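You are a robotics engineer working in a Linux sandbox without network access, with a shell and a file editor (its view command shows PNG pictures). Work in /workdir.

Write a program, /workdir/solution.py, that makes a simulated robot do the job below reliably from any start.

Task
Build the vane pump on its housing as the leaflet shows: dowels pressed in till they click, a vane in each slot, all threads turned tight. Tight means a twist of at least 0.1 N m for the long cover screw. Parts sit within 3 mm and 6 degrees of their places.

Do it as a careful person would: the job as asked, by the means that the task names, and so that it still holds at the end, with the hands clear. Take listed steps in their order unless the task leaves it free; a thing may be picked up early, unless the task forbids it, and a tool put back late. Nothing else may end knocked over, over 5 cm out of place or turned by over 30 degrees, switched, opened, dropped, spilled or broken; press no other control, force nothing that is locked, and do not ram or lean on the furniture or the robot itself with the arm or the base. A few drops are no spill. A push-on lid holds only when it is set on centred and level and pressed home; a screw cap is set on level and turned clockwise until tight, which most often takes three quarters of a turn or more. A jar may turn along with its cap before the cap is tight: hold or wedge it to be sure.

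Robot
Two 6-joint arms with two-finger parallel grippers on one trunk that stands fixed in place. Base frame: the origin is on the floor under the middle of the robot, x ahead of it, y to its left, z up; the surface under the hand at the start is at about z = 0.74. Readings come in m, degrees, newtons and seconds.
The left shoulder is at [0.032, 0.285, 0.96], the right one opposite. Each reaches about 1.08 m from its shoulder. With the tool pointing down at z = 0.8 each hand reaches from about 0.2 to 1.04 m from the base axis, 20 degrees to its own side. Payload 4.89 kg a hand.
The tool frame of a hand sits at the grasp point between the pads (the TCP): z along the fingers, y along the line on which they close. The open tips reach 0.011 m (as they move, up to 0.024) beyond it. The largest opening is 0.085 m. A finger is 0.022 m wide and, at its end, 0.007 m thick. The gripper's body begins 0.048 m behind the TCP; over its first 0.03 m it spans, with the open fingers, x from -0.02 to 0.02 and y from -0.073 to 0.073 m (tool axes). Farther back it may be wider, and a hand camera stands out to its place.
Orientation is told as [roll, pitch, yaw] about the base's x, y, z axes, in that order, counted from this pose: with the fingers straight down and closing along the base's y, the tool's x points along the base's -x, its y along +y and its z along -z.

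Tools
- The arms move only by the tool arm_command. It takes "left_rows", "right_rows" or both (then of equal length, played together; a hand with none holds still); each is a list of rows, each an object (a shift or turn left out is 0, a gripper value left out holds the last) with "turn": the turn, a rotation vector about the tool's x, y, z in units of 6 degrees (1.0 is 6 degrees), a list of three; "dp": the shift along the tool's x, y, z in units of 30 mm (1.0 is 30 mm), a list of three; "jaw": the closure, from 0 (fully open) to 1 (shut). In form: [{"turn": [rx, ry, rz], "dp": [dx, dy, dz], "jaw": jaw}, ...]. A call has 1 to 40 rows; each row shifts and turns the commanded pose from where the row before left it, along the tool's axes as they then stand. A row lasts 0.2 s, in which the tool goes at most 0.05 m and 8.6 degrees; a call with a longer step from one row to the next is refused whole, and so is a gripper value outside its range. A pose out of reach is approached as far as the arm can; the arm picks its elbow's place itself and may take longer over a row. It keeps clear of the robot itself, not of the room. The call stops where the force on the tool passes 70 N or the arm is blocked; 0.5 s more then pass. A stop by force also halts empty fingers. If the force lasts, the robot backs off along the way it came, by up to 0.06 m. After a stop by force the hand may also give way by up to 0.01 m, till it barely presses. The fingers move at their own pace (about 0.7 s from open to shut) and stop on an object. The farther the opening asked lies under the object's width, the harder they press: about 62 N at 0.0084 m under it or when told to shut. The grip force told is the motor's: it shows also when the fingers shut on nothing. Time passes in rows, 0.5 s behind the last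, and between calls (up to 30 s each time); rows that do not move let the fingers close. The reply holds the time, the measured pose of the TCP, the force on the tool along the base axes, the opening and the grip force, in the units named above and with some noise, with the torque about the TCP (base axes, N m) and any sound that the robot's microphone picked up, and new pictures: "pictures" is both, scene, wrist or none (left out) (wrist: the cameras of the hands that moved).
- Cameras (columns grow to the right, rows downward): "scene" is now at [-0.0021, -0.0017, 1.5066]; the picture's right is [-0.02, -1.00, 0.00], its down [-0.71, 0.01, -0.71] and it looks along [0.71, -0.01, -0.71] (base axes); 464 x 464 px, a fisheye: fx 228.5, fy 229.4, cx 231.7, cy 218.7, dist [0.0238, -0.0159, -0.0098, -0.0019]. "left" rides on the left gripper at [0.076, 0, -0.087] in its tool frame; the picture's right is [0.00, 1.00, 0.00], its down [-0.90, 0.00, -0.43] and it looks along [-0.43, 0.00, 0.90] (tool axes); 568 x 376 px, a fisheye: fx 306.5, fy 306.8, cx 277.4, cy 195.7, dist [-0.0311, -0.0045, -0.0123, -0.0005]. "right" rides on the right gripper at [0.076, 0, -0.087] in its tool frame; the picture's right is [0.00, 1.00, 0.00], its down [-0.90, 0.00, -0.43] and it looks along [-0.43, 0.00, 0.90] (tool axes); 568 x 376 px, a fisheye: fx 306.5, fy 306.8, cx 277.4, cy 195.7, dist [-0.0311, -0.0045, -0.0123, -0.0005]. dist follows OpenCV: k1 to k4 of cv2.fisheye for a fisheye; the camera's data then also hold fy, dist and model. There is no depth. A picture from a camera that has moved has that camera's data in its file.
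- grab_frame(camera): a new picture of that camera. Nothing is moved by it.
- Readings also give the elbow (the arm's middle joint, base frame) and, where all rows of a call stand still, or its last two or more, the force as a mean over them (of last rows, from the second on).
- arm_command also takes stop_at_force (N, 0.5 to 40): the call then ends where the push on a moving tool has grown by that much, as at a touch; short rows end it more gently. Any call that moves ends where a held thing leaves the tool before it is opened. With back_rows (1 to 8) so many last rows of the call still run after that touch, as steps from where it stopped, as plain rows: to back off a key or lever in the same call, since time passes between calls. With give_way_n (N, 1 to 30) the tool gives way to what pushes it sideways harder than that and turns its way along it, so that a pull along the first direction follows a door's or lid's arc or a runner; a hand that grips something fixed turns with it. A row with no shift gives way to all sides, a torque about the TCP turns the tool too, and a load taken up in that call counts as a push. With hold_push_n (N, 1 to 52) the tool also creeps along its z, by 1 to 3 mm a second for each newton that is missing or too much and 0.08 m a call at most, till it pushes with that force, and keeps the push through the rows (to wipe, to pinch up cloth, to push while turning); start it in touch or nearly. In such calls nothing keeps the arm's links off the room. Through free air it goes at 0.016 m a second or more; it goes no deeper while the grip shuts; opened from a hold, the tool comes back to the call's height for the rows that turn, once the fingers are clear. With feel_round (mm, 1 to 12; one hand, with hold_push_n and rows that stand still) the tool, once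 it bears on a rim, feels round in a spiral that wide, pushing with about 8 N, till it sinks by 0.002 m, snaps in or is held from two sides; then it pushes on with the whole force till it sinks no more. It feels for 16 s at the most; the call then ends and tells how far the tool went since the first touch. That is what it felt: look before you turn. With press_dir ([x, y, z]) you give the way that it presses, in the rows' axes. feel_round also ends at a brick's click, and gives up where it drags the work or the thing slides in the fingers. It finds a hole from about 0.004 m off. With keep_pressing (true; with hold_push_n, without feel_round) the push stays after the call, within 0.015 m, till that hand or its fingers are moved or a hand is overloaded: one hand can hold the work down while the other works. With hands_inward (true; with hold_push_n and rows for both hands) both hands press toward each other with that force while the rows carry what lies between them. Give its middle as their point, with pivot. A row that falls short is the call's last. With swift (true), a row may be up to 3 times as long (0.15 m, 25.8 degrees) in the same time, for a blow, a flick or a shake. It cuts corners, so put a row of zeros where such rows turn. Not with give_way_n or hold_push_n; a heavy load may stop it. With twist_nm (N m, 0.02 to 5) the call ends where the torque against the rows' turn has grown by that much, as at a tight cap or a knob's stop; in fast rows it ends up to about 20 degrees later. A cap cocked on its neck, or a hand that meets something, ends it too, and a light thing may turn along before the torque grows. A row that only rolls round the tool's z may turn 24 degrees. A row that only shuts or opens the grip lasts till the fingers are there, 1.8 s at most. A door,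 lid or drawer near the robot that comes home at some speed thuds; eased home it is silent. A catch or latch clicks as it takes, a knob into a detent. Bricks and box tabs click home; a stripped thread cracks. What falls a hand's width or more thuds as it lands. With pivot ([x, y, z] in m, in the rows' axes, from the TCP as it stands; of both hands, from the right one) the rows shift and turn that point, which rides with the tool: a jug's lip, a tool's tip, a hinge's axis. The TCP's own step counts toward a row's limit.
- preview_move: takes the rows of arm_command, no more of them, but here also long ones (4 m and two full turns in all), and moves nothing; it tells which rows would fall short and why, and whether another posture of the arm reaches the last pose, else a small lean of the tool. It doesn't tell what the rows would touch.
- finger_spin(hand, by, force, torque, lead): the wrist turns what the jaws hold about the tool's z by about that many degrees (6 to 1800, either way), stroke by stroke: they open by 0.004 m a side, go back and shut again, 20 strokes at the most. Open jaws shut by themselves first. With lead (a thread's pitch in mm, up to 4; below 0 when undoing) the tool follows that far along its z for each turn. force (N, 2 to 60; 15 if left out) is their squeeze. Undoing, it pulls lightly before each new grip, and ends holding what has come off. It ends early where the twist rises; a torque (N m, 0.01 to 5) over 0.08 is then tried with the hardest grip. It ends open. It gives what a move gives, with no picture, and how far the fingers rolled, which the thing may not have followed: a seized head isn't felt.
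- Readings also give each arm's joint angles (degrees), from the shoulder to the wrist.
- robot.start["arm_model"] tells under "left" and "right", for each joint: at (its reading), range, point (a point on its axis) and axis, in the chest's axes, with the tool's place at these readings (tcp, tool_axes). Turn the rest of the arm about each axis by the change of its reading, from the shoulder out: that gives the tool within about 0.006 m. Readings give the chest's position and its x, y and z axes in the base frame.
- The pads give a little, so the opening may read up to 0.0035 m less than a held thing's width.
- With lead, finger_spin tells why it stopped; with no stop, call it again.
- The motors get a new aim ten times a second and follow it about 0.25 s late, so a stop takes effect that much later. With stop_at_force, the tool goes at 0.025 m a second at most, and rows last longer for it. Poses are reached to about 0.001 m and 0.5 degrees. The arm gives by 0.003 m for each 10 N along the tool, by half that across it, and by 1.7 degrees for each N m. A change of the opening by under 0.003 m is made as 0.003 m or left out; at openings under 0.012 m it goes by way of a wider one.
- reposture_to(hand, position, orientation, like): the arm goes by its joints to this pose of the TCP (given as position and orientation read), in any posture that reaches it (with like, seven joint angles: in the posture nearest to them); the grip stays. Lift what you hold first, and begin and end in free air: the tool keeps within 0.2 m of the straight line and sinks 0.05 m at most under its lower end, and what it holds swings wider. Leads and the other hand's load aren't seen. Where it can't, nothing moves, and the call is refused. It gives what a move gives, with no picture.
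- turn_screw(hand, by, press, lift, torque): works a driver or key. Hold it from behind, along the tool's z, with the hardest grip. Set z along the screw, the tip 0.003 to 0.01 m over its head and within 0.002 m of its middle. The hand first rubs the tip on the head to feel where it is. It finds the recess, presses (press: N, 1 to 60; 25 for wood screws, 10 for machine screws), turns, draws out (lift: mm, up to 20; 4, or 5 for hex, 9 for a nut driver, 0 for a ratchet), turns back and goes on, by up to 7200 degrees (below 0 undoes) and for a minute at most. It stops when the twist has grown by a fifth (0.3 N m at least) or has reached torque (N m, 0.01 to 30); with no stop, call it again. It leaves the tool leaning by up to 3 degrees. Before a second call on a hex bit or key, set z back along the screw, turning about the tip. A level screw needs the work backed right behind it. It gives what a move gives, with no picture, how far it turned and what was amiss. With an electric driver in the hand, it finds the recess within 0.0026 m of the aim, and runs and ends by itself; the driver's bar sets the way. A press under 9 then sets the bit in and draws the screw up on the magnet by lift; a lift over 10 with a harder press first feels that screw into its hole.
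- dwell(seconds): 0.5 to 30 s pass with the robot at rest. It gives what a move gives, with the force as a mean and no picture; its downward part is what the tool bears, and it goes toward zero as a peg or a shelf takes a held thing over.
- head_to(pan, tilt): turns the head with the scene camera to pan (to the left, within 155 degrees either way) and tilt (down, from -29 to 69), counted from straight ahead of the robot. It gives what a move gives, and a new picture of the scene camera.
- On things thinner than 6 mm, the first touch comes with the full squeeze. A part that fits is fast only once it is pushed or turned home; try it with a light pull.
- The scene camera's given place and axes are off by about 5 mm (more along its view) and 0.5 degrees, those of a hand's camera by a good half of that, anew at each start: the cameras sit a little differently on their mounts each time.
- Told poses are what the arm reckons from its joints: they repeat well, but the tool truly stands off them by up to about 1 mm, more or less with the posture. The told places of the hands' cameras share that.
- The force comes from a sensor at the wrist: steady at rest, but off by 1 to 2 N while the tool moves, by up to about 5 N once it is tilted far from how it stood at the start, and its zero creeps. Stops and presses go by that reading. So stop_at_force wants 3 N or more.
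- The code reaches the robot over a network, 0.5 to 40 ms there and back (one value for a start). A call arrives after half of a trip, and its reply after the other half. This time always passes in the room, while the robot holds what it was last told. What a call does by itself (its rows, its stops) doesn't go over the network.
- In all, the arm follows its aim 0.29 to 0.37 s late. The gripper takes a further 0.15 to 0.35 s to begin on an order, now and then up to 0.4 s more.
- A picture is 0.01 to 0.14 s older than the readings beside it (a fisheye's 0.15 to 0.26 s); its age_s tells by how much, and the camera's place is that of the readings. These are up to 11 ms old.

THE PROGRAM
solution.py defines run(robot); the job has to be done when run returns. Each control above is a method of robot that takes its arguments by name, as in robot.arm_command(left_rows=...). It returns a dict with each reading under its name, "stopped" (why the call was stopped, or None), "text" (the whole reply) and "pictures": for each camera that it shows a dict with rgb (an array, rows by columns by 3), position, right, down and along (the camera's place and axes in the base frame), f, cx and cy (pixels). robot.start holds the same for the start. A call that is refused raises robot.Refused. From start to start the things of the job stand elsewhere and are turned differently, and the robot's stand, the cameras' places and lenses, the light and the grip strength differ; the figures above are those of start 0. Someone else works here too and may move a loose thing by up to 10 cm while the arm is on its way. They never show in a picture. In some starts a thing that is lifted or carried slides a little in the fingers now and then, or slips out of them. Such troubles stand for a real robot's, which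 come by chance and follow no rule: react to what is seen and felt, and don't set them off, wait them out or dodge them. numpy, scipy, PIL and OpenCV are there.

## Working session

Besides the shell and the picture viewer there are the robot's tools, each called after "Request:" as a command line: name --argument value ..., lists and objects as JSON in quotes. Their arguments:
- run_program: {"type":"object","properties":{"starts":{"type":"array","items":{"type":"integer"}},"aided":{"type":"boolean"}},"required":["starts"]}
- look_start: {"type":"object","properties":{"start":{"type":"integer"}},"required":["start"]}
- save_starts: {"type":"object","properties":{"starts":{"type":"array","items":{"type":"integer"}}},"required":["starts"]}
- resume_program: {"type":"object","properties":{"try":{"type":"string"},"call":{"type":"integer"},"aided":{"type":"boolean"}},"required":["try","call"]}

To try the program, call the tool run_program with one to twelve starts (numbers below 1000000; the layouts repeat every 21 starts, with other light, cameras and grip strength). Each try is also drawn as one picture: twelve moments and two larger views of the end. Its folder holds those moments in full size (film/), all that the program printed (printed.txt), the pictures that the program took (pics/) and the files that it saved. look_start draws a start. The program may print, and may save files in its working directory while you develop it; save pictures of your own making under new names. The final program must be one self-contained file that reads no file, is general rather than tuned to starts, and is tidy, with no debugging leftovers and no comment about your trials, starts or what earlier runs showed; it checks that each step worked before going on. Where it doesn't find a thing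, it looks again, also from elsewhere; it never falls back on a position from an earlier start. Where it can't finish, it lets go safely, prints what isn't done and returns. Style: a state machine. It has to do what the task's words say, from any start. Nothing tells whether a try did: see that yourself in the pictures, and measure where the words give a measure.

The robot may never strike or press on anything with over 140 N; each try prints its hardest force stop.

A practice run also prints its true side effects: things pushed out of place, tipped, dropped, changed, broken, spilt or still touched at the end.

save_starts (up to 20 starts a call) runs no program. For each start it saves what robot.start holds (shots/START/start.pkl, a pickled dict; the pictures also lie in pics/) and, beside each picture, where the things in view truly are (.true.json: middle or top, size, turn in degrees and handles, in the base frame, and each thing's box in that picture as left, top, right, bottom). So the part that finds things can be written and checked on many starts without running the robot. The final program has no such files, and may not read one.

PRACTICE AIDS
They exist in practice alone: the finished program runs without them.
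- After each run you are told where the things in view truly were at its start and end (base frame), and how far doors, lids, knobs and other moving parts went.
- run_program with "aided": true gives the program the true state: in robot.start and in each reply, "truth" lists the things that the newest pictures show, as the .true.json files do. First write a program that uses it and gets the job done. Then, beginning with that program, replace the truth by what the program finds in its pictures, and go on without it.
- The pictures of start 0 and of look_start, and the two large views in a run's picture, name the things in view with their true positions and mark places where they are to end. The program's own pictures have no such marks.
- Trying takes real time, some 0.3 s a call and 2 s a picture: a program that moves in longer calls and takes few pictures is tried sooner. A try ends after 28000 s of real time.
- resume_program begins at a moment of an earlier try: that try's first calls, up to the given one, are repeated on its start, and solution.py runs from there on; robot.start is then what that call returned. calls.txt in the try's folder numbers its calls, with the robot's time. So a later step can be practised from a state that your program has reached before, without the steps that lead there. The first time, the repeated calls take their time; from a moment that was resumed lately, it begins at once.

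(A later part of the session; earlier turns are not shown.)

```bash
cd /workdir; cat src/f_finding.py src/e_bench.py
```

```text
# ------------------------------------------------------------------------------------------------ finding things

def hues(colours):
    """The shares of red and of blue, counted from grey."""
    return colours[..., ::2] / (colours.sum(-1, keepdims=True) + 1) - 1 / 3


def top_colour(views):
    """The colour of the bench top, which fills most of the middle of the work area."""
    grid = plan_grid((680.0, 1000.0), (-400.0, 400.0), TABLE, 5.0)
    shown = np.vstack([image[seen] for image, seen in (view.plan(grid) for view in views)])
    return np.median(shown if len(shown) > 500 else views[0].rgb.reshape(-1, 3), 0)


def is_top(colours, top, tolerance=0.7):
    alike = np.linalg.norm(hues(colours) - hues(top), axis=-1) < tolerance * size(hues(top)) + 0.01
    return alike & (colours.sum(-1) > 0.5 * top.sum())


def stands_alone(views, shape, m, top):
    """Near 1 if the bench top shows all round the shape's footprint and nowhere under it."""
    foot = shape.solids[0]
    (a, b), turns = foot.half[:2], np.linspace(0, 2 * np.pi, 40, endpoint=False)
    rim = np.stack([np.cos(turns), np.sin(turns)], 1)
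    rim /= ((rim ** 6).sum(1) ** (1 / 6))[:, None]
    shares = []
    for half, z in (((0.75 * a, 0.75 * b), foot.frame[2, 3] + foot.half[2]), ((a + 16, b + 16), 0.0)):
        points = carry(m, np.c_[rim * half, np.full(len(rim), z)])
        seen = np.array([view.sees(points, [box.at(m) for box in shape.solids] if z == 0 else ()) for view in views])
        bare = np.array([is_top(view.colours(view.pixels(points)), top) for view in views]) & seen
        shares.append((bare.any(0) if z == 0 else bare.sum(0) > seen.sum(0) / 2).sum() / max(seen.any(0).sum(), 1))
    return (1 - 0.5 * shares[0]) * shares[1]


def find_stand(views):
    """The stand is found by the driver in it, the one thing over the bench that is far bluer than the top."""
    blue = max(2 * hues(top_colour(views))[1], 0.11)
    votes = 0.0
    for height in (160, 185, 210):
        grid = plan_grid(BENCH_X, BENCH_Y, TABLE + height, 4.0)
        for image, seen in (view.plan(grid) for view in views):
            votes = votes + seen * np.where((hues(image)[..., 1] > blue) & (image.mean(-1) > 45), 1.0, -1.0)
    votes = cv2.blur(votes, (11, 11))
    x, y, _ = grid[np.unravel_index(votes.argmax(), votes.shape)]
    stands = search(views, STAND, (x - 15, x + 15), (y - 15, y + 15), count=1) if votes.max() > 1.2 else []
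    trace(f"   driver votes {votes.max():.1f} at {x:.0f} {y:.0f} {[round(s[0], 2) for s in stands]}")  # dev
    return {STAND: pose(*m[:3, 3], wrapped(yaw_of(m), 180)) for _, m in stands}


def recognise(groups, shapes, xs=BENCH_X, ys=BENCH_Y):
    """Gives each shape the likeliest place, no two the same. `groups` holds the views, a list for each camera."""
    sites, best = [], {}
    for views in groups:
        top = top_colour(views)
        eyes = [view.frame[1, 3] for view in views]
        near = max(ys[0], min(eyes) - 200), min(ys[1], max(eyes) + 200)
        for row, shape in enumerate(shapes):
            for score, guess in search(views, shape, xs, near, count=5):
                score *= 0.3 + 0.7 * stands_alone(views, shape, guess, top)
                site = next((i for i, other in enumerate(sites) if apart(other, guess) < 30), len(sites))
                if site == len(sites):
                    sites.append(guess)
                if score > best.get((row, site), (0.0,))[0]:
                    best[row, site] = score, guess, views
    scores = np.zeros((len(shapes), len(sites) + len(shapes)))
    for at, (score, _, _) in best.items():
        scores[at] = score
    found = {}
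    for at in zip(*linear_sum_assignment(scores, maximize=True)):
        trace(f"   {shapes[at[0]].name}: {scores[at]:.2f} of {np.round(np.sort(scores[at[0]])[::-1][:3], 2)}")  # dev
        if scores[at] > 0.25:
            shape, (_, guess, views) = shapes[at[0]], best[at]
            m = fit(views, shape, guess, play=(5, 5, 3, 0.05, 0.05, 5), reaches=(2, 1.5)).pose
            found[shape] = pose(*m[:2, 3], TABLE, yaw_of(m))
    return found


def with_socket_ahead(views, rack):
    """The dowel rack's pose, turned so that its wide, dark socket lies on the +x side."""
    def brightness(m):
        point = carry(m, [(32, 0, 23)])
        return np.mean([view.colours(view.pixels(point)) for view in views if view.sees(point)[0]] or [0])

    return min(turned_alike(DOWEL_RACK, rack), key=brightness)


def slot_is_empty(view, m):
    """Whether shade or the bronze plate shows where the grey top of a vane of that pose should be."""
    colours = view.colours(view.pixels(carry(m, [(x, 0, 20) for x in range(-4, 5)])))
    trace(f"   slot {np.round(-np.diff(hues(colours)).max(), 2)} {np.round(-np.diff(hues(colours)).min(), 2)} {colours.mean(1).min():.0f} seen {view.sees(carry(m, [(x, 0, 20) for x in range(-4, 5)])).mean():.1f}")  # dev
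    return np.mean((hues(colours) @ (1, -1) > 0.18) | (colours.mean(1) < 30)) > 0.7


DOUBT_IN_RACK, DOUBT_ON_TOP = 0.12, 0.21  # taken off the support where other edges may pass for the thing's own


def patches(views, xs, ys, bench):
    """Flat boxes round the places in that area where the views do not show the bare top, the largest first."""
    cell = 1.5
    grid = plan_grid(xs, ys, TABLE + 3, cell)
    votes = np.zeros(grid.shape[:2])
    for view in views:
        image, seen = view.plan(grid)
        votes += seen * np.where(is_top(image, top_colour([view]), 0.35), -1.0, 1.0)
    covered = ((votes > 0) & (bench.top[bench.cells(grid)] > 20)).astype(np.uint8)
    covered = cv2.morphologyEx(cv2.morphologyEx(covered, cv2.MORPH_OPEN, np.ones((2, 2))), cv2.MORPH_CLOSE, np.ones((5, 5)))
    stats = cv2.connectedComponentsWithStats(covered)[2][1:]
    return [Box.spanning(xs[0] + cell * np.array([i, i + rows]), ys[0] + cell * np.array([j, j + columns]), (0.0, TABLE))
            for j, i, columns, rows, area in sorted(stats, key=lambda entry: -entry[4])[:20] if area > 10]


def lies_free(views, shape, m):
    """The share of the ground just round the shape that shows the bare top."""
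    boxes, reach = [box.at(m) for box in shape.solids], (-shape.radius - 15, shape.radius + 15)
    points = carry(m, plan_grid(reach, reach, 0.0, 3.0)).reshape(-1, 3)
    points = points[np.abs(np.min([box.distance(points) for box in boxes], 0) - 9) < 4]
    seen = np.array([view.sees(points, boxes) for view in views])
    bare = np.array([is_top(view.colours(view.pixels(points)), top_colour([view])) for view in views]) & seen
    return (bare.any(0).sum() + 1) / (seen.any(0).sum() + 1)


def shoulder_step(views, m):
    """How clearly a dowel that lies so gets thinner where its stub should begin."""
    sides = [carry(m, plan_grid(xs, (-4.5, 4.6), 4.5, 0.5)) for xs in ((-17.0, -14.4), (-11.5, -8.9))]
    steps = [np.abs(np.subtract(*(view.colours(view.pixels(side)).mean(0) for side in sides))).mean()
             for view in views if view.sees(np.vstack(sides)).all()]
    return np.mean(steps or [5.2])


def likely_lies(views, kind, xs, ys, bench):
    """How a stray thing may rest in that area, on the bench, on another thing or back in its rack: (match, shape),
    the best first."""
    boxes = bench.boxes()
    views = [view.screened([box.grown(np.array([2.0, 2.0, -0.5])) for box in boxes]) for view in views]
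    unshaded = [view.unshaded() for view in views]
    grounds = [patch.grown(np.array([8.0, 8.0, 0.0])) for patch in patches(views, xs, ys, bench)]
    grounds += [box for box in boxes if box.half[:2].min() > 12]
    found, middle = [], pose(np.mean(xs), np.mean(ys))
    rack, seats = bench.vacancies(kind)
    for seat in seats:
        if apart(rack.pose @ seat, middle) < np.ptp(ys) / 2:
            found.append((fit(views, kind, rack.pose @ seat, (1, 1, 0.3, 0.05, 0.05, 2), (3, 2, 1.5)), kind))
            found[-1][0].support -= DOUBT_IN_RACK
            found[-1][0].score = 0  # dev
    for ground, shape in itertools.product(grounds, lies_of(kind)):
        corners = ground.lattice(1e4)
        low, high = np.maximum(corners.min(0)[:2], (xs[0], ys[0])), np.minimum(corners.max(0)[:2], (xs[1], ys[1]))
        if (high - low).min() < 3:
            continue

        def possible(points):
            return np.all([box.distance(points + (0, 0, 1.5)) > 1 for box in boxes], 0) & (ground.distance(points) < 1)

        height = corners[:, 2].max()
        on_thing = height > TABLE + 1
        shown = views if on_thing else {DOWEL_LYING: unshaded, SCREW_LYING: views + unshaded}.get(shape, views)
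        for score, guess in search(shown, shape, *zip(low, high), height, np.clip(shape.radius / 18, 0.7, 1.5), 2, possible):
            for turn in (0, 180) if shape.period == 360 else (0,):
                match = fit(shown, shape, guess @ pose(yaw=turn), (3, 3, 0.3, 0.05, 0.05, 6), (4, 3, 2, 1.5))
                if shape is DOWEL_LYING:
                    match.pose = max(match.pose, match.pose @ pose(yaw=180), key=lambda m: shoulder_step(unshaded, m))
                if on_thing:
                    match.support -= DOUBT_ON_TOP
                elif match.support > 0.3:
                    match.support *= min(lies_free(views, shape, match.pose) / 0.85, 1.0)
                match.score = score  # dev
                found.append((match, shape))
    return sorted((entry for entry in found if entry[0].seen > 0.3), key=lambda entry: -entry[0].support)


# --------------------------------------------------------------------------------------------------- the bench

BENCH_X, BENCH_Y = (590.0, 1190.0), (-640.0, 640.0)  # where things are searched for
TALLEST = TABLE + 280.0  # anything unknown on the bench is taken to be this high
LOOSE = (HOUSING, SEAL, PLATE, RING, ROTOR, COVER)
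RACKS = (DOWEL_RACK, VANE_RACK, SCREW_RACK)
STOCK = {  # what each rack holds, and where
    DOWEL_RACK: (DOWEL, [pose(x, 0, 13) for x in (-46, -12)]),
    VANE_RACK: (VANE, [pose(x, y, 4, 90) for y in (20, -20) for x in (40, 0, -40)]),
    SCREW_RACK: (SCREW, [pose(x, 0, 4) for x in (20, -20)]),
    STAND: (DRIVER, [pose(0, 0, 6)]),
}


@dataclass(eq=False)
class Thing:
    shape: Shape
    pose: np.ndarray
    host: "Thing" = None  # the rack or the housing that it belongs in now, if any
    seat: np.ndarray = None  # its pose in the host's frame
    hold: "Hold" = None  # how it was last taken
    grip: np.ndarray = None  # the tool's pose in its frame, while it is held
    fast: bool = False  # pressed home or turned tight
    strayed: bool = False  # it is not known where or how it lies
    misses: int = 0  # how often in a row it was not where it was thought to be
    searches: int = 0  # how often it has been searched for since it was last held

    @property
    def stands(self):
        return self.grip is None and not self.strayed and (self.host is None or self.host.stands)

    def boxes(self):
        return [box.at(self.pose) for box in self.shape.solids]

    def stray(self):
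        self.grip, self.host, self.strayed, self.misses = None, None, True, 0

    def missed(self, how):
        """The setback for not meeting the thing where it was thought to be. The second time it counts as strayed."""
        self.misses += 1
        if (self.misses > 1 or self.shape.tilt) and self.shape not in (HOUSING, *STOCK):
            self.stray()
        return Setback(f"the {self.shape.name} {how}")

    def take_as(self, shape):
        """Describes the held thing by another of its lies."""
        change = self.shape.lie @ inverse(shape.lie)
        self.shape, self.pose, self.grip = shape, self.pose @ change, inverse(change) @ self.grip


class Bench:
    """What is known to stand on the bench, and how far a hand keeps off it."""
    CELL = 5.0

    def __init__(self):
        self.things = []
        self.grid = plan_grid((450.0, 1350.0), (-800.0, 800.0), TABLE, self.CELL)
        self.room = np.full(self.grid.shape[:2], 1000.0)  # the distance to the nearest unknown thing
        self.top = np.ones(self.grid.shape[:2])  # the distance to the nearest place that is not bench top

    def all(self, shape):
        return [thing for thing in self.things if thing.shape is shape]

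    def one(self, shape):
        return next(iter(self.all(shape)), None)

    def riders(self, thing):
        return [other for other in self.things if other.host is thing and other.grip is None]

    def vacancies(self, shape):
        """The rack that holds that kind of thing, if any, and its free seats."""
        for rack in self.things:
            kind, seats = STOCK.get(rack.shape, (None, []))
            if kind is shape:
                return rack, [seat for seat in seats if all(apart(seat, rider.seat) > 5 for rider in self.riders(rack))]
        return None, []

    def shift(self, thing, m):
        """Notes a standing thing's new pose; what stands in it goes along."""
        thing.pose, thing.strayed = m, False
        for rider in self.riders(thing):
            rider.pose = m @ rider.seat

    def boxes(self, ignore=()):
        return [box for thing in self.things if thing.stands and thing not in ignore for box in thing.boxes()]

    def chart(self, groups):
        """Marks as taken whatever is neither the top's own colour nor a known thing."""
        known = [box.grown(9) for box in self.boxes()]
        bare, other, hidden = (np.zeros(self.grid.shape[:2], bool) for _ in range(3))
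        for views in groups:
            colour = top_colour(views)
            for view in views:
                image, seen = view.plan(self.grid)
                behind = np.any([box.hides(view.frame[:3, 3], self.grid) for box in known], 0)
                bare |= seen & ~behind & is_top(image, colour)
                other |= seen & ~behind & ~is_top(image, colour)
                hidden |= seen & behind
        top = (bare | hidden & ~other).astype(np.uint8)
        top = cv2.morphologyEx(cv2.morphologyEx(top, cv2.MORPH_OPEN, np.ones((3, 3))), cv2.MORPH_CLOSE, np.ones((4, 4)))
        _, labels, stats, _ = cv2.connectedComponentsWithStats(top)
        top = (labels == 1 + stats[1:, cv2.CC_STAT_AREA].argmax()).astype(np.uint8)
        between_sides = (np.cumsum(top, 1) > 0) & (np.cumsum(top[:, ::-1], 1)[:, ::-1] > 0)
        far = self.grid[..., 0] > 1000
        taken = (top == 0) & (np.cumsum(top, 0) > 12) & (between_sides | far)
        taken = cv2.morphologyEx(taken.astype(np.uint8), cv2.MORPH_OPEN, np.ones((4, 4)))
        self.room = self.CELL * cv2.distanceTransform(1 - taken, cv2.DIST_L2, 5)
        self.top = self.CELL * cv2.distanceTransform(top, cv2.DIST_L2, 5)

    def rule_out(self, m, radius):
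        """Nothing is to be put down round that place till the next chart."""
        self.top = np.minimum(self.top, np.linalg.norm(self.grid[..., :2] - m[:2, 3], axis=-1) - radius)

    def cells(self, points):
        index = np.round((points[..., :2] - self.grid[0, 0, :2]) / self.CELL).astype(int)
        return tuple(np.clip(index[..., i], 0, self.room.shape[i] - 1) for i in (0, 1))

    def spots(self, shape, candidates, ignore=()):
        """Those of the poses in which the shape would stand free on the top, each with the room round it."""
        boxes = self.boxes([*ignore, *(rider for thing in ignore for rider in self.riders(thing))])
        room = np.min([self.top] + [box.distance(self.grid + (0, 0, box.frame[2, 3] - TABLE)) for box in boxes], 0)
        points = np.unique(np.vstack([box.lattice(12.0) for box in shape.solids]).round() * (1, 1, 0), axis=0)
        spots = [(float(room[self.cells(carry(m, points))].min()), m) for m in candidates]
        return [spot for spot in spots if spot[0] > 8]

    def clearance(self, balls, ignore=(), floor=TABLE):
        centres, radii = balls[:, :3] + (0, 0, 1.2), balls[:, 3]  # fingertips may skim what a thing lies on
        unknown = np.hypot(self.room[self.cells(centres)], np.maximum(centres[:, 2] - TALLEST, 0))
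        gaps = [unknown - 5, centres[:, 2] - floor] + [box.distance(centres) for box in self.boxes(ignore)]
        return float((np.min(gaps, 0) - radii).min())

    def allows(self, arm, way, opening, ignore=(), margin=0.0, load=(), floor=TABLE):
        """Whether the arm can take all these poses without touching anything; `load` are more balls on the tool."""
        hand = np.vstack([hand_balls(opening), *load])
        balls = []
        for tool in way:
            posture = arm.posture(tool)
            if not posture.possible:
                return False
            balls += [posture.balls, np.c_[carry(tool, hand[:, :3]), hand[:, 3]]]
        return not balls or self.clearance(np.vstack(balls), ignore, floor) > margin + 10 * (not arm.calibrated)

    def route(self, arm, goal, opening):
        """The stops of a clear way to the pose, or None."""
        start, load = arm.aim, []
        if arm.held:
            points = np.vstack([box.at(inverse(arm.held.grip)).lattice(12.0) for box in arm.held.shape.solids])
            load = [np.c_[points, np.zeros(len(points))]]

        def over(m, height, draw_in):
            toward = np.array([60.0, 420.0 * arm.side, m[2, 3]]) - m[:3, 3]
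            return shifted(m, draw_in * toward / size(toward) + (0, 0, max(height - m[2, 3], 0)))

        routes = [[goal]] + [[over(start, height, a), over(goal, height, b), goal]
                             for a, b in ((0, 0), (0, 60), (60, 0), (60, 60), (150, 150))
                             for height in (TABLE + 130, TABLE + 190, TABLE + 270, TABLE + 340)]
        for stops in routes:
            way = [m for a, b in zip([start] + stops, stops) for m in arm.between(a, b, 12.0, 6.0)]
            inner = [m for m in way if min(size(m[:3, 3] - end[:3, 3]) for end in (start, goal)) > 30]
            middle = [m for m in way if min(apart(m, end) for end in (start, goal)) > 90]
            if (self.allows(arm, way, opening, margin=-1.0, load=load)
                    and self.allows(arm, inner, opening, margin=10.0, load=load)
                    and self.allows(arm, middle, opening, load=load, floor=TABLE + 58)):
                return [b for a, b in zip([start] + stops, stops) if b is goal or size(step_between(a, b)) > 1]
        return None
```

```bash
cd /workdir; cat src/b_shapes.py src/d_hand.py
```

```text
# ------------------------------------------------------------------------------------------- shapes of the things
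# An edge is a list of rows (x, y, z, tx, ty, tz): points with the edge's direction there.

def arc(x, y, z, radius, first=0.0, last=360.0, radius_y=None, spacing=2.5):
    radius_y = radius_y or radius
    count = max(int(np.radians(last - first) * radius / spacing), int((last - first) / 26), 2)
    a = np.radians(first + (last - first) * (np.arange(count) + 0.5) / count)
    along = np.stack([-radius * np.sin(a), radius_y * np.cos(a), 0 * a], 1)
    points = np.stack([x + radius * np.cos(a), y + radius_y * np.sin(a), z + 0 * a], 1)
    return np.hstack([points, along / np.linalg.norm(along, axis=1, keepdims=True)])


def line(a, b, spacing=3.0):
    a, b = np.array(a, float), np.array(b, float)
    count = max(int(size(b - a) / spacing), 2)
    points = a + (b - a) * ((np.arange(count) + 0.5) / count)[:, None]
    return np.hstack([points, np.tile((b - a) / size(b - a), (count, 1))])


def edges_at(m, edges):
    return np.hstack([carry(m, edges[:, :3]), edges[:, 3:] @ m[:3, :3].T])


def all_round(edges, times):
    return np.vstack([edges_at(pose(yaw=360 * i / times), edges) for i in range(times)])


def outline(length, width, z, corner, spacing=3.0):
    a, b = length / 2, width / 2
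    half = [line((a, corner - b, z), (a, b - corner, z), spacing), line((a - corner, b, z), (corner - a, b, z), spacing)]
    if corner > 3:
        half += [arc(a - corner, b - corner, z, corner, 0, 90), arc(corner - a, b - corner, z, corner, 90, 180)]
    return all_round(np.vstack(half), 2)


DOWEL_HOLES = ((34.0, -16.0), (-34.0, 16.0))
SCREW_HOLES = ((37.0, 4.0), (-37.0, -4.0))


def face(z, dowel_radius, screw_radius, length=91.6, width=57.6):
    """What all the stacked parts have in common: the outline and the four holes."""
    return np.vstack([outline(length, width, z, 15.0)] + [arc(x, y, z, dowel_radius) for x, y in DOWEL_HOLES]
                     + [arc(x, y, z, screw_radius) for x, y in SCREW_HOLES])


def ports(z):
    return all_round(np.vstack([arc(0, 0, z, 17.0, 28, 62), arc(0, 0, z, 22.0, 28, 62)]), 4)


def rotor_face(z):
    sides = [line((9.0, y, z), (20.0, y, z), 1.5) for y in (-2.85, 2.85)]
    return all_round(np.vstack(sides + [arc(0, 0, z, 20.8, 11, 49, spacing=2.0)]), 6)


def cuboid(length, width, top, bottom):
    uprights = [line((x, y, bottom), (x, y, top), 1.5)
                for x in (-length / 2, length / 2) for y in (-width / 2, width / 2)]
    return np.vstack(uprights + [outline(length, width, bottom, 0.3, 1.0)])


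@dataclass
class Rod:
    """A cylinder on the z axis of `frame`. Its outline depends on where it is seen from."""
    radius: float
    bottom: float
    top: float
    foot: bool = False  # whether its lower rim stands out
    crown: bool = False  # whether its upper rim does
    frame: np.ndarray = field(default_factory=pose)

    def outline(self, eye):
        x, y, z = carry(inverse(self.frame), eye)
        toward = np.degrees(np.arctan2(y, x))
        spread = np.degrees(np.arccos(min(self.radius / (np.hypot(x, y) + 1e-9), 1.0)))
        side = line((self.radius, 0, self.bottom), (self.radius, 0, self.top), 2.0)
        edges = [edges_at(pose(yaw=toward + turn), side) for turn in (-spread, spread)]
        for shown, height, facing in ((self.foot, self.bottom, z < self.bottom), (self.crown, self.top, z > self.top)):
            if shown:
                half = 180 if facing else 80
                edges.append(arc(0, 0, height, self.radius, toward - half, toward + half, spacing=max(1.2, self.radius / 7)))
        return edges_at(self.frame, np.vstack(edges))


@dataclass(eq=False)
class Shape:
    name: str
    face: np.ndarray  # the edges in the plane by which it is searched for
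    solids: list  # boxes that hold all of it
    period: float = 180.0  # it looks the same after this turn; 0 if it is round
    more: list = field(default_factory=list)  # edges in other planes
    rods: list = field(default_factory=list)
    cores: list = field(default_factory=list)  # boxes inside it that hide some of its own edges

    def __post_init__(self):
        self.edges = np.vstack([self.face] + self.more)
        self.radius = float(np.hypot(self.edges[:, 0], self.edges[:, 1]).max())
        self.height = max(box.lattice(50.0)[:, 2].max() for box in self.solids)
        self.upright, self.lie, self.tilt = self, np.eye(4), 0.0

    def seen_from(self, eye):
        return np.vstack([self.edges] + [rod.outline(eye) for rod in self.rods])


class Toppled(Shape):
    """A shape that has fallen over by `tilt`, its middle that `high`. Its frame lies on the ground under the middle,
    with x the way it fell; `lie` is the upright shape's pose in that frame."""

    def __init__(self, upright, tilt, high, rods=(), spin=0.0, period=360.0):
        lie = pose(z=high, pitch=tilt) @ pose(z=-upright.height / 2, yaw=spin)
        cores = [core for rod in rods for core in round_core(rod.radius, rod.bottom + 0.3, rod.top)] or upright.cores
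        self.lines = [] if rods else [edges_at(lie, upright.edges)]
        self.rods = [replace(rod, frame=lie) for rod in rods]
        cores, above = [core.at(lie) for core in cores], np.array([0.1, 0.1, 2000.0])
        face = self.seen_from(above)
        face = face[(np.abs(face[:, 5]) < 0.85) & ~np.any([core.hides(above, face[:, :3]) for core in cores], 0)]
        step = min(high / 2, 6.0)
        face[:, 2], face[:, 5] = high + step * np.round((face[:, 2] - high) / step), 0.0
        face[:, 3:] /= np.linalg.norm(face[:, 3:], axis=1, keepdims=True)
        super().__init__(f"toppled {upright.name}", face, [box.at(lie) for box in upright.solids], period, [], self.rods, cores)
        self.upright, self.lie, self.tilt = upright, lie, tilt

    def seen_from(self, eye):
        return np.vstack(self.lines + [rod.outline(eye) for rod in self.rods])


def turned_alike(shape, m):
    """All the poses in which the shape looks the same."""
    return [m @ pose(yaw=yaw) for yaw in np.arange(0, 360, shape.period or 15.0)]


def rounded_core(bottom, top):
    return [block(91, 36, bottom, top - 0.3), block(83, 49, bottom, top - 0.3), block(70, 57, bottom, top - 0.3)]


def round_solid(radius, bottom, top):
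    return [block(2 * radius, 1.16 * radius, bottom, top).at(pose(yaw=yaw)) for yaw in (0, 60, 120)]


def round_core(radius, bottom, top):
    return [block(1.8 * radius, 0.8 * radius, bottom, top - 0.3).at(pose(yaw=yaw)) for yaw in (0, 45, 90, 135)]


FLANGE = [outline(124, 80, 7, 8.0, 4.0)] + [arc(x, y, 7, 3.15) for x in (-54, 54) for y in (-32, 32)]
HOUSING = Shape("housing", np.vstack([face(34, 3.15, 2.95, 92, 58), ports(34), arc(0, 0, 34, 12.25)]),
                [block(124, 80, 0, 7), block(92, 58, 0, 34), block(131, 26, 7, 33)], more=FLANGE,
                cores=rounded_core(7, 34) + [block(131, 24, 8, 31)])
PLATE = Shape("port plate", np.vstack([face(8, 4.3, 3.4), ports(8), arc(0, 0, 8, 6.45)]), [block(92, 58, 0, 8)])
RING = Shape("cam ring", np.vstack([face(20, 4.3, 3.4), arc(0, 0, 20, 26.1, radius_y=21.65)]), [block(92, 58, 0, 20)])
COVER = Shape("cover", face(10, 4.3, 3.4), [block(92, 58, 0, 10), block(30, 30, 0, 24)],
              more=[arc(0, 0, 24, 14.0)], cores=round_core(14, 10, 24))
ROTOR = Shape("rotor", rotor_face(38.7), [block(42, 42, 19, 38.7)] + round_solid(6, 0, 51), period=60.0,
              more=[arc(0, 0, 51, 4.83)], cores=round_core(6, 38.7, 50))
SEAL = Shape("lip seal", np.vstack([arc(0, 0, 8, r, spacing=2.0) for r in (7.0, 10.3)]), [block(24, 24, 0, 8)], period=0.0)
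DOWEL = Shape("dowel", arc(0, 0, 46, 2.7, spacing=1.0), round_solid(4, 0, 46), period=0.0,
              rods=[Rod(4.0, 10.0, 44.7, foot=True), Rod(3.0, 0.5, 5.0, foot=True)])
VANE = Shape("vane", outline(12, 5, 20, 0.3, 1.0), [block(12, 5, 0, 20)], more=[cuboid(12, 5, 20, 0)],
             cores=[block(11.6, 4.6, 0.2, 19.8)])
SCREW = Shape("screw", arc(0, 0, 48, 5.25, spacing=1.0), [block(11, 11, 45, 49), block(6, 6, 0, 49)], period=0.0,
              rods=[Rod(2.7, 0.5, 42.0, foot=True)], cores=round_core(4.5, 45, 47.5))
DOWEL_RACK = Shape("dowel rack", outline(124, 48, 23, 4.0), [block(124, 48, 0, 23)])
VANE_RACK = Shape("vane rack", outline(116, 72, 11, 4.0), [block(116, 72, 0, 11)])
SCREW_RACK = Shape("screw rack", outline(73, 28.5, 32, 4.5), [block(73, 29, 0, 32)])
STAND = Shape("driver's stand", np.vstack([outline(105, 70, 70, 1.0), arc(0, 0, 70, 5.0)]), [block(105, 70, 0, 70)],
              more=[outline(105, 70, 0, 1.0, 6.0)], cores=[block(104, 69, 0.5, 69.5)])
CROSS = [line((1.5, y, 220), (5.25, y, 220), 1.0) for y in (-1.4, 1.4)] + [line((5.25, -1.4, 220), (5.25, 1.4, 220), 1.4)]
LABEL = ([line((-20.6, y, 127), (-20.6, y, 189), 4.0) for y in (-13, 13)]
         + [line((-20.6, -13, z), (-20.6, 13, z)) for z in (125.5, 190.5)])
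DRIVER = Shape("driver", all_round(np.vstack(CROSS), 4),
               [block(42, 42, 86, 220), block(16, 60, 94, 110), block(16, 16, 64, 86), block(6, 6, 0, 64)], period=360.0,
               more=LABEL, rods=[Rod(3.0, 8.0, 40.0)], cores=[block(40, 40, 116, 217)])

ROTOR_RODS = (Rod(6.0, 0.6, 19.0, foot=True), Rod(20.8, 19.0, 38.7, True, True), Rod(6.0, 38.7, 50.4, crown=True))
SCREW_RODS = (Rod(2.7, 0.3, 45.0, foot=True), Rod(5.25, 45.0, 48.5, True, True))
SEAL_RODS = (Rod(12.0, 0.0, 8.0, True, True),)
ROTOR_TIPPED = Toppled(ROTOR, 51.0, 20.2, ROTOR_RODS)
ROTOR_ON_RIM = Toppled(ROTOR, 90.0, 20.7, ROTOR_RODS)
ROTOR_OVER = Toppled(ROTOR, 141.4, 23.3, ROTOR_RODS)
SEAL_ON_RIM = Toppled(SEAL, 90.0, 12.0, SEAL_RODS)
SEAL_OVER = Toppled(SEAL, 180.0, 4.0, SEAL_RODS, period=0.0)
DOWEL_LYING = Toppled(DOWEL, 90.0, 4.0, (Rod(2.9, 0.4, 9.5, foot=True), Rod(3.8, 11.0, 42.0), Rod(2.7, 45.0, 45.5, crown=True)))
SCREW_LYING = Toppled(SCREW, 86.8, 4.1, SCREW_RODS)
SCREW_OVER = Toppled(SCREW, 180.0, 24.5, SCREW_RODS, period=0.0)
VANE_FLAT = Toppled(VANE, 90.0, 2.5, spin=90.0, period=180.0)
VANE_ON_EDGE = Toppled(VANE, 90.0, 6.0, period=180.0)
TOPPLED = (ROTOR_TIPPED, ROTOR_ON_RIM, ROTOR_OVER, SEAL_ON_RIM, SEAL_OVER, DOWEL_LYING, SCREW_LYING, SCREW_OVER,
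           VANE_FLAT, VANE_ON_EDGE)


def lies_of(shape):
    """All the ways in which that kind of thing can rest, the more upright first."""
    return [shape.upright] + [other for other in TOPPLED if other.upright is shape.upright]


# ------------------------------------------------------------------------------------------- the hand and the arm

FULL_OPENING = 85.2
UPPER_ARM, FOREARM = 425.0, 392.0
LONGEST_STRETCH = 808.0  # from the shoulder to the wrist, with the elbow still a little bent


def tip_reach(opening):
    """How far the fingertips stand out beyond the TCP."""
    return -32.5 + float(np.sqrt(57.15 ** 2 - (opening / 2 - 6) ** 2))


def fingers(opening, margin=0.0):
    """The fingers and their links as boxes in the tool's frame."""
    h, tip, m = opening / 2, tip_reach(opening), margin
    parts = []
    for side in (-1, 1):
        parts += [Box.spanning((-11 - m, 11 + m), (side * (h - m), side * (h + 7 + m)), (tip - 38, tip + m)),
                  Box.spanning((-7 - m, 7 + m), (side * h, side * (h + 14 + m)), (tip - 45, tip - 9 + m)),
                  Box.spanning((-19, 19), (side * (h - m), side * (h + 18)), (tip - 70, tip - 47 + m)),
                  Box.spanning((-10, 10), (side * h, side * (h + 35)), (tip - 70, tip - 44 + m)),
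                  Box.spanning((-10, 10), (side * h * 0.6, side * min(h + 52, 73)), (-80, tip - 57))]
    return parts + [Box.spanning((-20, 20), (-40, 40), (-80, -50))]


def hand_balls(opening):
    """The hand as balls (x, y, z, radius) in the tool's frame."""
    h, tip = opening / 2, tip_reach(opening)
    balls = [(80, 0, -100, 30), (45, 0, -112, 26), (0, 0, -110, 44), (0, 0, -150, 44), (0, 0, -195, 44)]
    for side in (-1, 1):
        balls += [(x, side * (h + y), tip - z, 1.5) for x in (-11, -4, 4, 11) for y in (0.5, 7) for z in (0, 9, 22, 36)]
        balls += [(x, side * (h + 14), tip - z, 1.5) for x in (-7, 7) for z in (9, 22, 36)]
        balls += [(0, side * (h + 16), tip - 62, 23), (0, side * min(h + 36, 56), -72, 22), (0, side * 18, -78, 30)]
    return np.array(balls, float)


@dataclass
class Posture:
    """How an arm stands to bring its tool to a pose."""
    stretch: float
    heading: float
    twist: float  # of the last joint
    balls: np.ndarray

    @staticmethod
    def of(side, tool):
        shoulder = np.array([60.0, 420.0 * side, 960.0])
        hand = tool[:3, 3] - 242 * tool[:3, 2]
        x, y, _ = hand - shoulder
        heading = np.arctan2(y, x) + side * np.arcsin(134 / max(np.hypot(x, y), 140))
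        ahead, across = np.array([np.cos(heading), np.sin(heading), 0]), np.array([-np.sin(heading), np.cos(heading), 0])
        link = np.cross(tool[:3, 2], across)
        link /= size(link)
        wrist = hand - 100 * link
        outer = wrist + 127 * side * across
        along, up = (wrist - shoulder) @ ahead, wrist[2] - shoulder[2]
        stretch = float(np.hypot(along, up))
        lift = np.arctan2(up, along) + np.arccos(min((stretch ** 2 + UPPER_ARM ** 2 - FOREARM ** 2)
                                                     / (2 * stretch * UPPER_ARM), 1.0))
        elbow = shoulder + UPPER_ARM * (np.cos(lift) * ahead + (0, 0, np.sin(lift)))
        centres = np.vstack([np.linspace(hand, wrist, 4), np.linspace(wrist, outer, 4), np.linspace(outer, elbow, 10)])
        twist = np.degrees(np.arctan2(-tool[:3, 1] @ link, -tool[:3, 0] @ link))
        return Posture(stretch, float(np.degrees(heading)), float(twist), np.c_[centres, np.full(len(centres), 60.0)])

    @property
    def possible(self):
        return self.stretch < LONGEST_STRETCH and abs(self.twist) < 165


def backed(tool, distance):
    return nudged(tool, (0.0, 0.0, -distance, 0.0, 0.0, 0.0))


class Arm:
    """One arm with its gripper and camera, moved by poses instead of rows."""

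    def __init__(self, robot, hand):
        self.robot, self.hand = robot, hand
        self.side = 1 if hand == "left" else -1
        self.mount = np.zeros(6)  # how the camera sits off its told place
        self.level = 0.0  # how far the told heights lie over the true ones
        self.calibrated = False
        self.held = None
        self.clicks = 0
        self.read(robot.start)
        self.take_aim()
        self.camera = inverse(self.at) @ told_place(robot.start["pictures"][hand])

    def read(self, reply):
        roll, pitch, yaw = reply[f"{self.hand}_orientation"]
        x, y, z = 1000 * np.array(reply[f"{self.hand}_position"])
        self.at = pose(x, y, z - self.level, yaw, pitch, roll) @ DOWN
        self.opening = 1000 * reply[f"{self.hand}_opening"]
        self.force = np.array(reply[f"{self.hand}_contact_force"])
        self.reply = reply

    def take_aim(self):
        """After a stop the arm aims about where it stands; the next landings tell more exactly where."""
        self.aim, self.landings = self.at, 1

    def posture(self, tool):
        return Posture.of(self.side, tool)

    def upright_at(self, m):
        """The tool's easiest pose over that one: pointing down, with the wrist not turned."""
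        over = pose(*m[:2, 3], TABLE + 100)
        return over @ pose(yaw=self.posture(over @ DOWN).heading) @ DOWN

    def stretch_to(self, m):
        return self.posture(pose(*m[:2, 3], TABLE + 100) @ DOWN).stretch

    def between(self, a, b, stride=40.0, turn=7.0):
        """Poses along a straight way, turning the way that keeps the last joint off its stops."""
        tilts, yaws = [], []
        for m in (a, b):
            axis = np.cross((0, 0, -1), m[:3, 2])
            tilts.append(axis / (size(axis) + 1e-12) * np.degrees(np.arccos(np.clip(-m[2, 2], -1, 1))))
            upright = Rotation.from_rotvec(-tilts[-1], degrees=True).as_matrix() @ m[:3, :3] @ DOWN[:3, :3]
            heading = self.posture(m).heading
            yaws.append(heading + wrapped(yaw_of(upright) - heading))
        count = int(max(size(b[:3, 3] - a[:3, 3]) / stride, np.hypot(size(tilts[1] - tilts[0]), yaws[1] - yaws[0]) / turn))
        way = []
        for t in np.linspace(0, 1, count + 2)[1:]:
            m = nudged(pose(*(a[:3, 3] + t * (b[:3, 3] - a[:3, 3]))), (0, 0, 0, *(tilts[0] + t * (tilts[1] - tilts[0]))))
            way.append(m @ pose(yaw=yaws[0] + t * (yaws[1] - yaws[0])) @ DOWN)
        return way

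    def play(self, way, opening=None, **options):
        """Runs through the poses, a row for each. False if the robot stopped on the way."""
        rows = []
        for m in way:
            step = step_between(self.aim, m)
            rows.append({"dp": (step[:3] / 30).tolist(), "turn": (step[3:] / 6).tolist()})
            self.aim = m
        if opening is not None:
            rows[0]["jaw"] = float(np.clip(1 - opening / FULL_OPENING, 0, 1))
        for first in range(0, len(rows), 40):
            if not self.take_note(self.robot.arm_command(**{f"{self.hand}_rows": rows[first:first + 40]}, **options)):
                return False
        return True

    def take_note(self, reply):
        """Reads the reply to a move. False if the move was stopped."""
        self.read(reply)
        self.clicks += len(re.findall(r"heard:.*(?:snap|click)", reply["text"]))
        if reply["stopped"]:
            self.take_aim()
        if self.held and (reply[f"{self.hand}_gripper_force"] < 3 or self.opening < 1):
            lost, self.held = self.held, None
            lost.pose = self.at @ inverse(lost.grip)
            lost.stray()
            raise Setback(f"the {lost.shape.name} has left the fingers")
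        return not reply["stopped"]

    def move(self, *stops, opening=None, stride=40.0):
        """Goes through free air by way of the poses."""
        way = []
        for stop in stops:
            way += self.between(way[-1] if way else self.aim, stop, stride) + [stop]
        if not self.play(way + way[-1:] * 2, opening):  # the still rows let the arm come to rest before a picture
            if "left the tool" in self.reply["stopped"]:  # late word of a loss that is already known
                return self.move(*stops, opening=opening, stride=stride)
            raise Setback(f"the {self.hand} arm was stopped: {self.reply['stopped']}")
        self.landings = 1 if size(self.aim[:3, 3] - self.at[:3, 3]) > 1.5 else self.landings + 1
        self.aim = nudged(self.aim, step_between(self.aim, self.at) / self.landings)

    def settle(self, target, within=0.3, tries=6):
        """Lands on the pose anew till the fingertips, or the foot of what they hold, lie close to their place."""
        tip = inverse(self.held.grip)[:3, 3] if self.held else (0, 0, 25)

        def miss():
            return size((carry(self.at, tip) - carry(target, tip))[:2])

        if size(step_between(self.aim, target)) > 0.3:
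            self.move(raised(target, 4.0), target)
        for attempt in range(tries):
            if miss() < within * (1 + attempt / tries):
                break
            self.move(shifted(target, (2.5 * np.cos(2.4 * attempt), 2.5 * np.sin(2.4 * attempt), 4.0)), target)
        trace(f"   settle {attempt} miss {miss():.2f} {np.round(step_between(target, self.at), 2)}")  # dev

    def feel(self, shift, force=5.0, stride=3.0):
        """Shifts the tool till it touches something. False if it went all the way without."""
        start, landings, way = self.aim, self.landings, np.array(shift) / size(shift)
        if self.play(self.between(start, shifted(start, shift), stride), stop_at_force=force):
            return False
        self.aim, self.landings = shifted(start, way * ((self.at[:3, 3] - start[:3, 3]) @ way)), min(landings, 4)
        return True

    def press(self, force, feel_round=None):
        """Pushes down with that force, giving way to the sides or feeling round for a hole, and eases off again."""
        down = (-self.aim[2, :3]).tolist()
        options = {"feel_round": feel_round} if feel_round else {"give_way_n": 2}
        self.play([self.aim] * 8, hold_push_n=force, press_dir=down, **options)
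        self.play([self.aim] * 8, hold_push_n=2, press_dir=down, give_way_n=1)
        self.take_aim()

    def push_to_click(self, most=56.0):
        """Pushes down with the fingertips till a click, or up to the force `most`, and lets up again. The arm bends
        sideways under the load, so each step first makes up for that."""
        start, tip, clicks = self.aim, (0, 0, tip_reach(self.opening)), self.clicks
        touched, unloaded = carry(self.at, tip), self.force
        for _ in range(16):
            step = 0.8 * (touched - carry(self.at, tip)) + 0.1 * (self.force - unloaded)
            step[2] = -3.2
            if not self.play([shifted(self.aim, step / 2)] + [shifted(self.aim, step)] * 3):
                break
            trace(f"      push {np.round(carry(self.at, tip) - touched, 1)} {self.force}")  # dev
            if self.clicks > clicks or self.force[2] > most:
                break
        self.move(raised(start, 3.0), stride=5.0)

    def grip(self, opening):
        self.play([self.aim], opening)

    def correct_level(self, error):
        self.level += error
        self.aim = raised(self.aim, -error)
        self.read(self.reply)

    def look(self):
        picture = self.robot.grab_frame(camera=self.hand)["pictures"][self.hand]
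        return View(picture, self.at @ self.camera, self.mount, [box.at(self.at) for box in fingers(self.opening, 1.5)])
```

```bash
cd /workdir; ls runs/047_start1 | grep -v snap_ | grep -v lies_; grep -n '==\|!!\|DROP\|FOUND\|\[arm_command\] [^N]' runs/047_start1/log.txt | tail -60 | cut -c1-200; cat tools/lib.py | head -40; cat tools/t32.py
```

```text
calls.txt
film.png
fits.pkl
log.txt
printed.txt
solution.py
271: 438 #250 == find_stray  t=822 cpu=125
274: 450 #277    FOUND vane 0.0 [ 879.2 -130.4  754. ] yaw -180 host vane rack truth [([880, -130, 754], 0.0, 0)]
275: 450 #277 == set_vane  t=854 cpu=136
288: 469 #282 == set_vane  t=882 cpu=136
302: 490 #287 == set_vane  t=915 cpu=136
315: 509 #292 == set_cover  t=943 cpu=137
321: 515 #294 -- DROP cover row 6 of 7
322: 516 #294 !! set_cover: the cover has left the fingers
323: 516 #294 == recover  t=955 cpu=137
324: 516 #294 == find_stray  t=955 cpu=137
327: 528 #309    FOUND cover 0.0 [ 747.  -271.6  752.5] yaw 152 host None truth [([748, -271, 752], -28.0, 0)]
328: 528 #309 == set_cover  t=980 cpu=141
334: 536 #311       [arm_command] stopped in row 7 (right hand): the held thing left the tool; the commanded pose is now the measured one 
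335: 536 #311 !! set_cover: the cover has left the fingers
336: 536 #311 == recover  t=993 cpu=141
337: 536 #311 == find_stray  t=993 cpu=141
340: 548 #323    FOUND cover 0.0 [ 736.3 -203.7  752.4] yaw 3 host None truth [([737, -203, 752], 2.0, 0)]
341: 548 #323 == set_cover  t=1019 cpu=144
358: 575 #341 == set_screw  t=1065 cpu=145
364: 584 #343 -- DROP screw row 9 of 11
365: 585 #343 !! set_screw: the screw has left the fingers
366: 585 #343 == recover  t=1083 cpu=146
367: 585 #343 == find_stray  t=1083 cpu=146
370: 597 #354    FOUND toppled screw 86.8 [777.8 -46.8 744.2] yaw -91 host None truth [([778, -47, 744], 179.0, 86)]
371: 597 #354 == stand_up  t=1114 cpu=155
381: 616 #362 == set_screw  t=1155 cpu=156
395: 639 #379 == set_screw  t=1195 cpu=156
401: 646 #381 -- DROP screw row 6 of 7
402: 647 #381 !! set_screw: the screw has left the fingers
403: 647 #381 == recover  t=1207 cpu=157
404: 647 #381 == find_stray  t=1207 cpu=157
407: 657 #399    FOUND toppled screw 86.8 [ 865.1 -363.2  744.1] yaw -119 host None truth [([867, -360, 744], -34.0, 86)]
408: 657 #399 == stand_up  t=1240 cpu=178
409: 657 #399 !! stand_up: no grip gets at the toppled screw
410: 657 #399 == recover  t=1240 cpu=179
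411: 657 #399 == find_stray  t=1240 cpu=179
425: 690 #423    FOUND toppled screw 86.8 [ 866.6 -360.4  744.2] yaw -120 host None truth [([867, -360, 744], -34.0, 86)]
426: 690 #423 == stand_up  t=1334 cpu=251
427: 690 #423 !! stand_up: no grip gets at the toppled screw
428: 690 #423 == recover  t=1334 cpu=252
429: 690 #423 == find_stray  t=1334 cpu=252
432: 700 #437    FOUND toppled screw 86.8 [ 864.9 -363.2  744.1] yaw -121 host None truth [([867, -360, 744], -34.0, 86)]
433: 700 #437 == stand_up  t=1373 cpu=274
434: 700 #437 !! stand_up: no grip gets at the toppled screw
435: 700 #437 == recover  t=1373 cpu=276
436: 700 #437 == find_stray  t=1373 cpu=276
450: 733 #465    FOUND toppled screw 86.8 [ 866.1 -360.   744.2] yaw -120 host None truth [([867, -360, 744], -34.0, 86)]
451: 733 #465 == stand_up  t=1467 cpu=360
452: 733 #465 !! stand_up: no grip gets at the toppled screw
453: 733 #465 == recover  t=1467 cpu=362
454: 733 #465 == find_stray  t=1467 cpu=362
457: 743 #476    FOUND toppled screw 86.8 [ 872.6 -349.6  744.1] yaw 61 host None truth [([867, -360, 744], -34.0, 86)]
458: 743 #476 == stand_up  t=1507 cpu=382
459: 743 #476 !! stand_up: no grip gets at the toppled screw
460: 743 #476 == recover  t=1507 cpu=384
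461: 743 #476 == find_stray  t=1507 cpu=384
475: 776 #500    FOUND toppled screw 86.8 [ 866.  -360.6  744.1] yaw -119 host None truth [([867, -360, 744], -34.0, 86)]
476: 776 #500 == stand_up  t=1600 cpu=465
477: 776 #500 !! stand_up: no grip gets at the toppled screw
478: 776 #500 == done  t=1600 cpu=467
import glob,pickle,time,sys
trace=lambda *a,**k: None
_src=''.join(open(f).read() for f in sorted(glob.glob('/workdir/src/[a-y]_*.py')))
exec(compile(_src,'lib','exec'),globals())
CAM_IN_TOOL=np.eye(4); CAM_IN_TOOL[:3,:3]=np.array([[0,1,0],[-.9043,0,-.427],[-.427,0,.9043]]).T; CAM_IN_TOOL[:3,3]=76,0,-87
def loadview(f,mount=None,opening=85.2):
    r=pickle.load(open(f,'rb')); p=list(r['pictures'].values())[0]
    v=View(p,told_place(p),np.zeros(6) if mount is None else mount,[])
    v.tool=v.told@inverse(CAM_IN_TOOL); v.screens=[b.at(v.tool) for b in fingers(opening,2.0)]
    v.truth=r.get('truth'); return v
def overlay(v,items,S=2,crop=None,flip=True):
    im=cv2.resize(v.rgb.clip(0,255).astype(np.uint8)[:,:,::-1],None,fx=S,fy=S,interpolation=cv2.INTER_CUBIC)
    allq=[]
    for shape,m in items:
        P=carry(m,shape.seen_from(carry(inverse(m),v.frame[:3,3]))[:,:3]); ok=v.sees(P,[c.at(m) for c in shape.cores]); q=v.pixels(P); allq.append(q)
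        for p,o in zip(q,ok):
            if np.abs(p).max()<2000: cv2.circle(im,tuple(np.round(((p+.5)*S-.5)*16).astype(int)),13,(0,0,255) if o else (255,0,255),-1,cv2.LINE_AA,4)
    if crop:
        c=np.vstack(allq).mean(0)*S; w,h=crop
        x0=int(np.clip(c[0]-w/2,0,im.shape[1]-w)); y0=int(np.clip(c[1]-h/2,0,im.shape[0]-h)); im=im[y0:y0+h,x0:x0+w]
    return im[::-1,::-1].copy() if flip else im
def tile(ims,cols,out):
    ims=list(ims)
    while len(ims)%cols: ims.append(ims[0]*0)
    cv2.imwrite(out,np.vstack([np.hstack(ims[i:i+cols]) for i in range(0,len(ims),cols)]))
def show(m): return '(%.1f %.1f %.1f y%.1f l%.1f)'%(*m[:3,3],yaw_of(m),lean_of(m))

def loadjob(f):
    G=globals(); SH={v.name+('%.0f/%.0f'%(v.tilt,v.height) if v.tilt else ''):v for v in G.values() if isinstance(v,Shape)}
    class U(pickle.Unpickler):
        def persistent_load(s,p): return {"S":lambda:SH.get(p[1:],STAND),"R":lambda:None,"C":lambda:G[p[1:]],"D":lambda:None}[p[0]]()
    j=Job.__new__(Job); j.__dict__.update(U(open(f,'rb')).load()); return j
from lies import *
j=loadjob(sorted(glob.glob('/workdir/runs/041_start19/snap_0674*stand_up.pkl'))[0])
for t in j.bench.things:
    if t.host is None: print(t.shape.name, np.round(t.pose[:3,3]), round(yaw_of(t.pose)), t.stands)
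th=next(t for t in j.bench.things if t.shape.tilt); sh=th.shape=VANE_FLAT
for then in (VANE,sh):
    gs=list(HOLDS[sh].grips(sh,then)); print(then.name,len(gs))
    for th.pose in turned_alike(sh,th.pose):
      for arm in j.arms:
        ok=[(g,c) for g,c in gs if arm.posture(th.pose@g).possible]
        def cl(g,ign=[th]):
            take=th.pose@g; way=[take,raised(take,25),raised(take,45),backed(take,70)]
            hand=hand_balls(20); 
            return round(j.bench.clearance(np.vstack([np.c_[carry(m,hand[:,:3]),hand[:,3]] for m in way]),ign),1), round(j.bench.clearance(np.vstack([arm.posture(m).balls for m in way]),ign),1)
        print(arm.hand,len(ok),sorted([cl(g) for g,c in ok],reverse=True)[:3])
```

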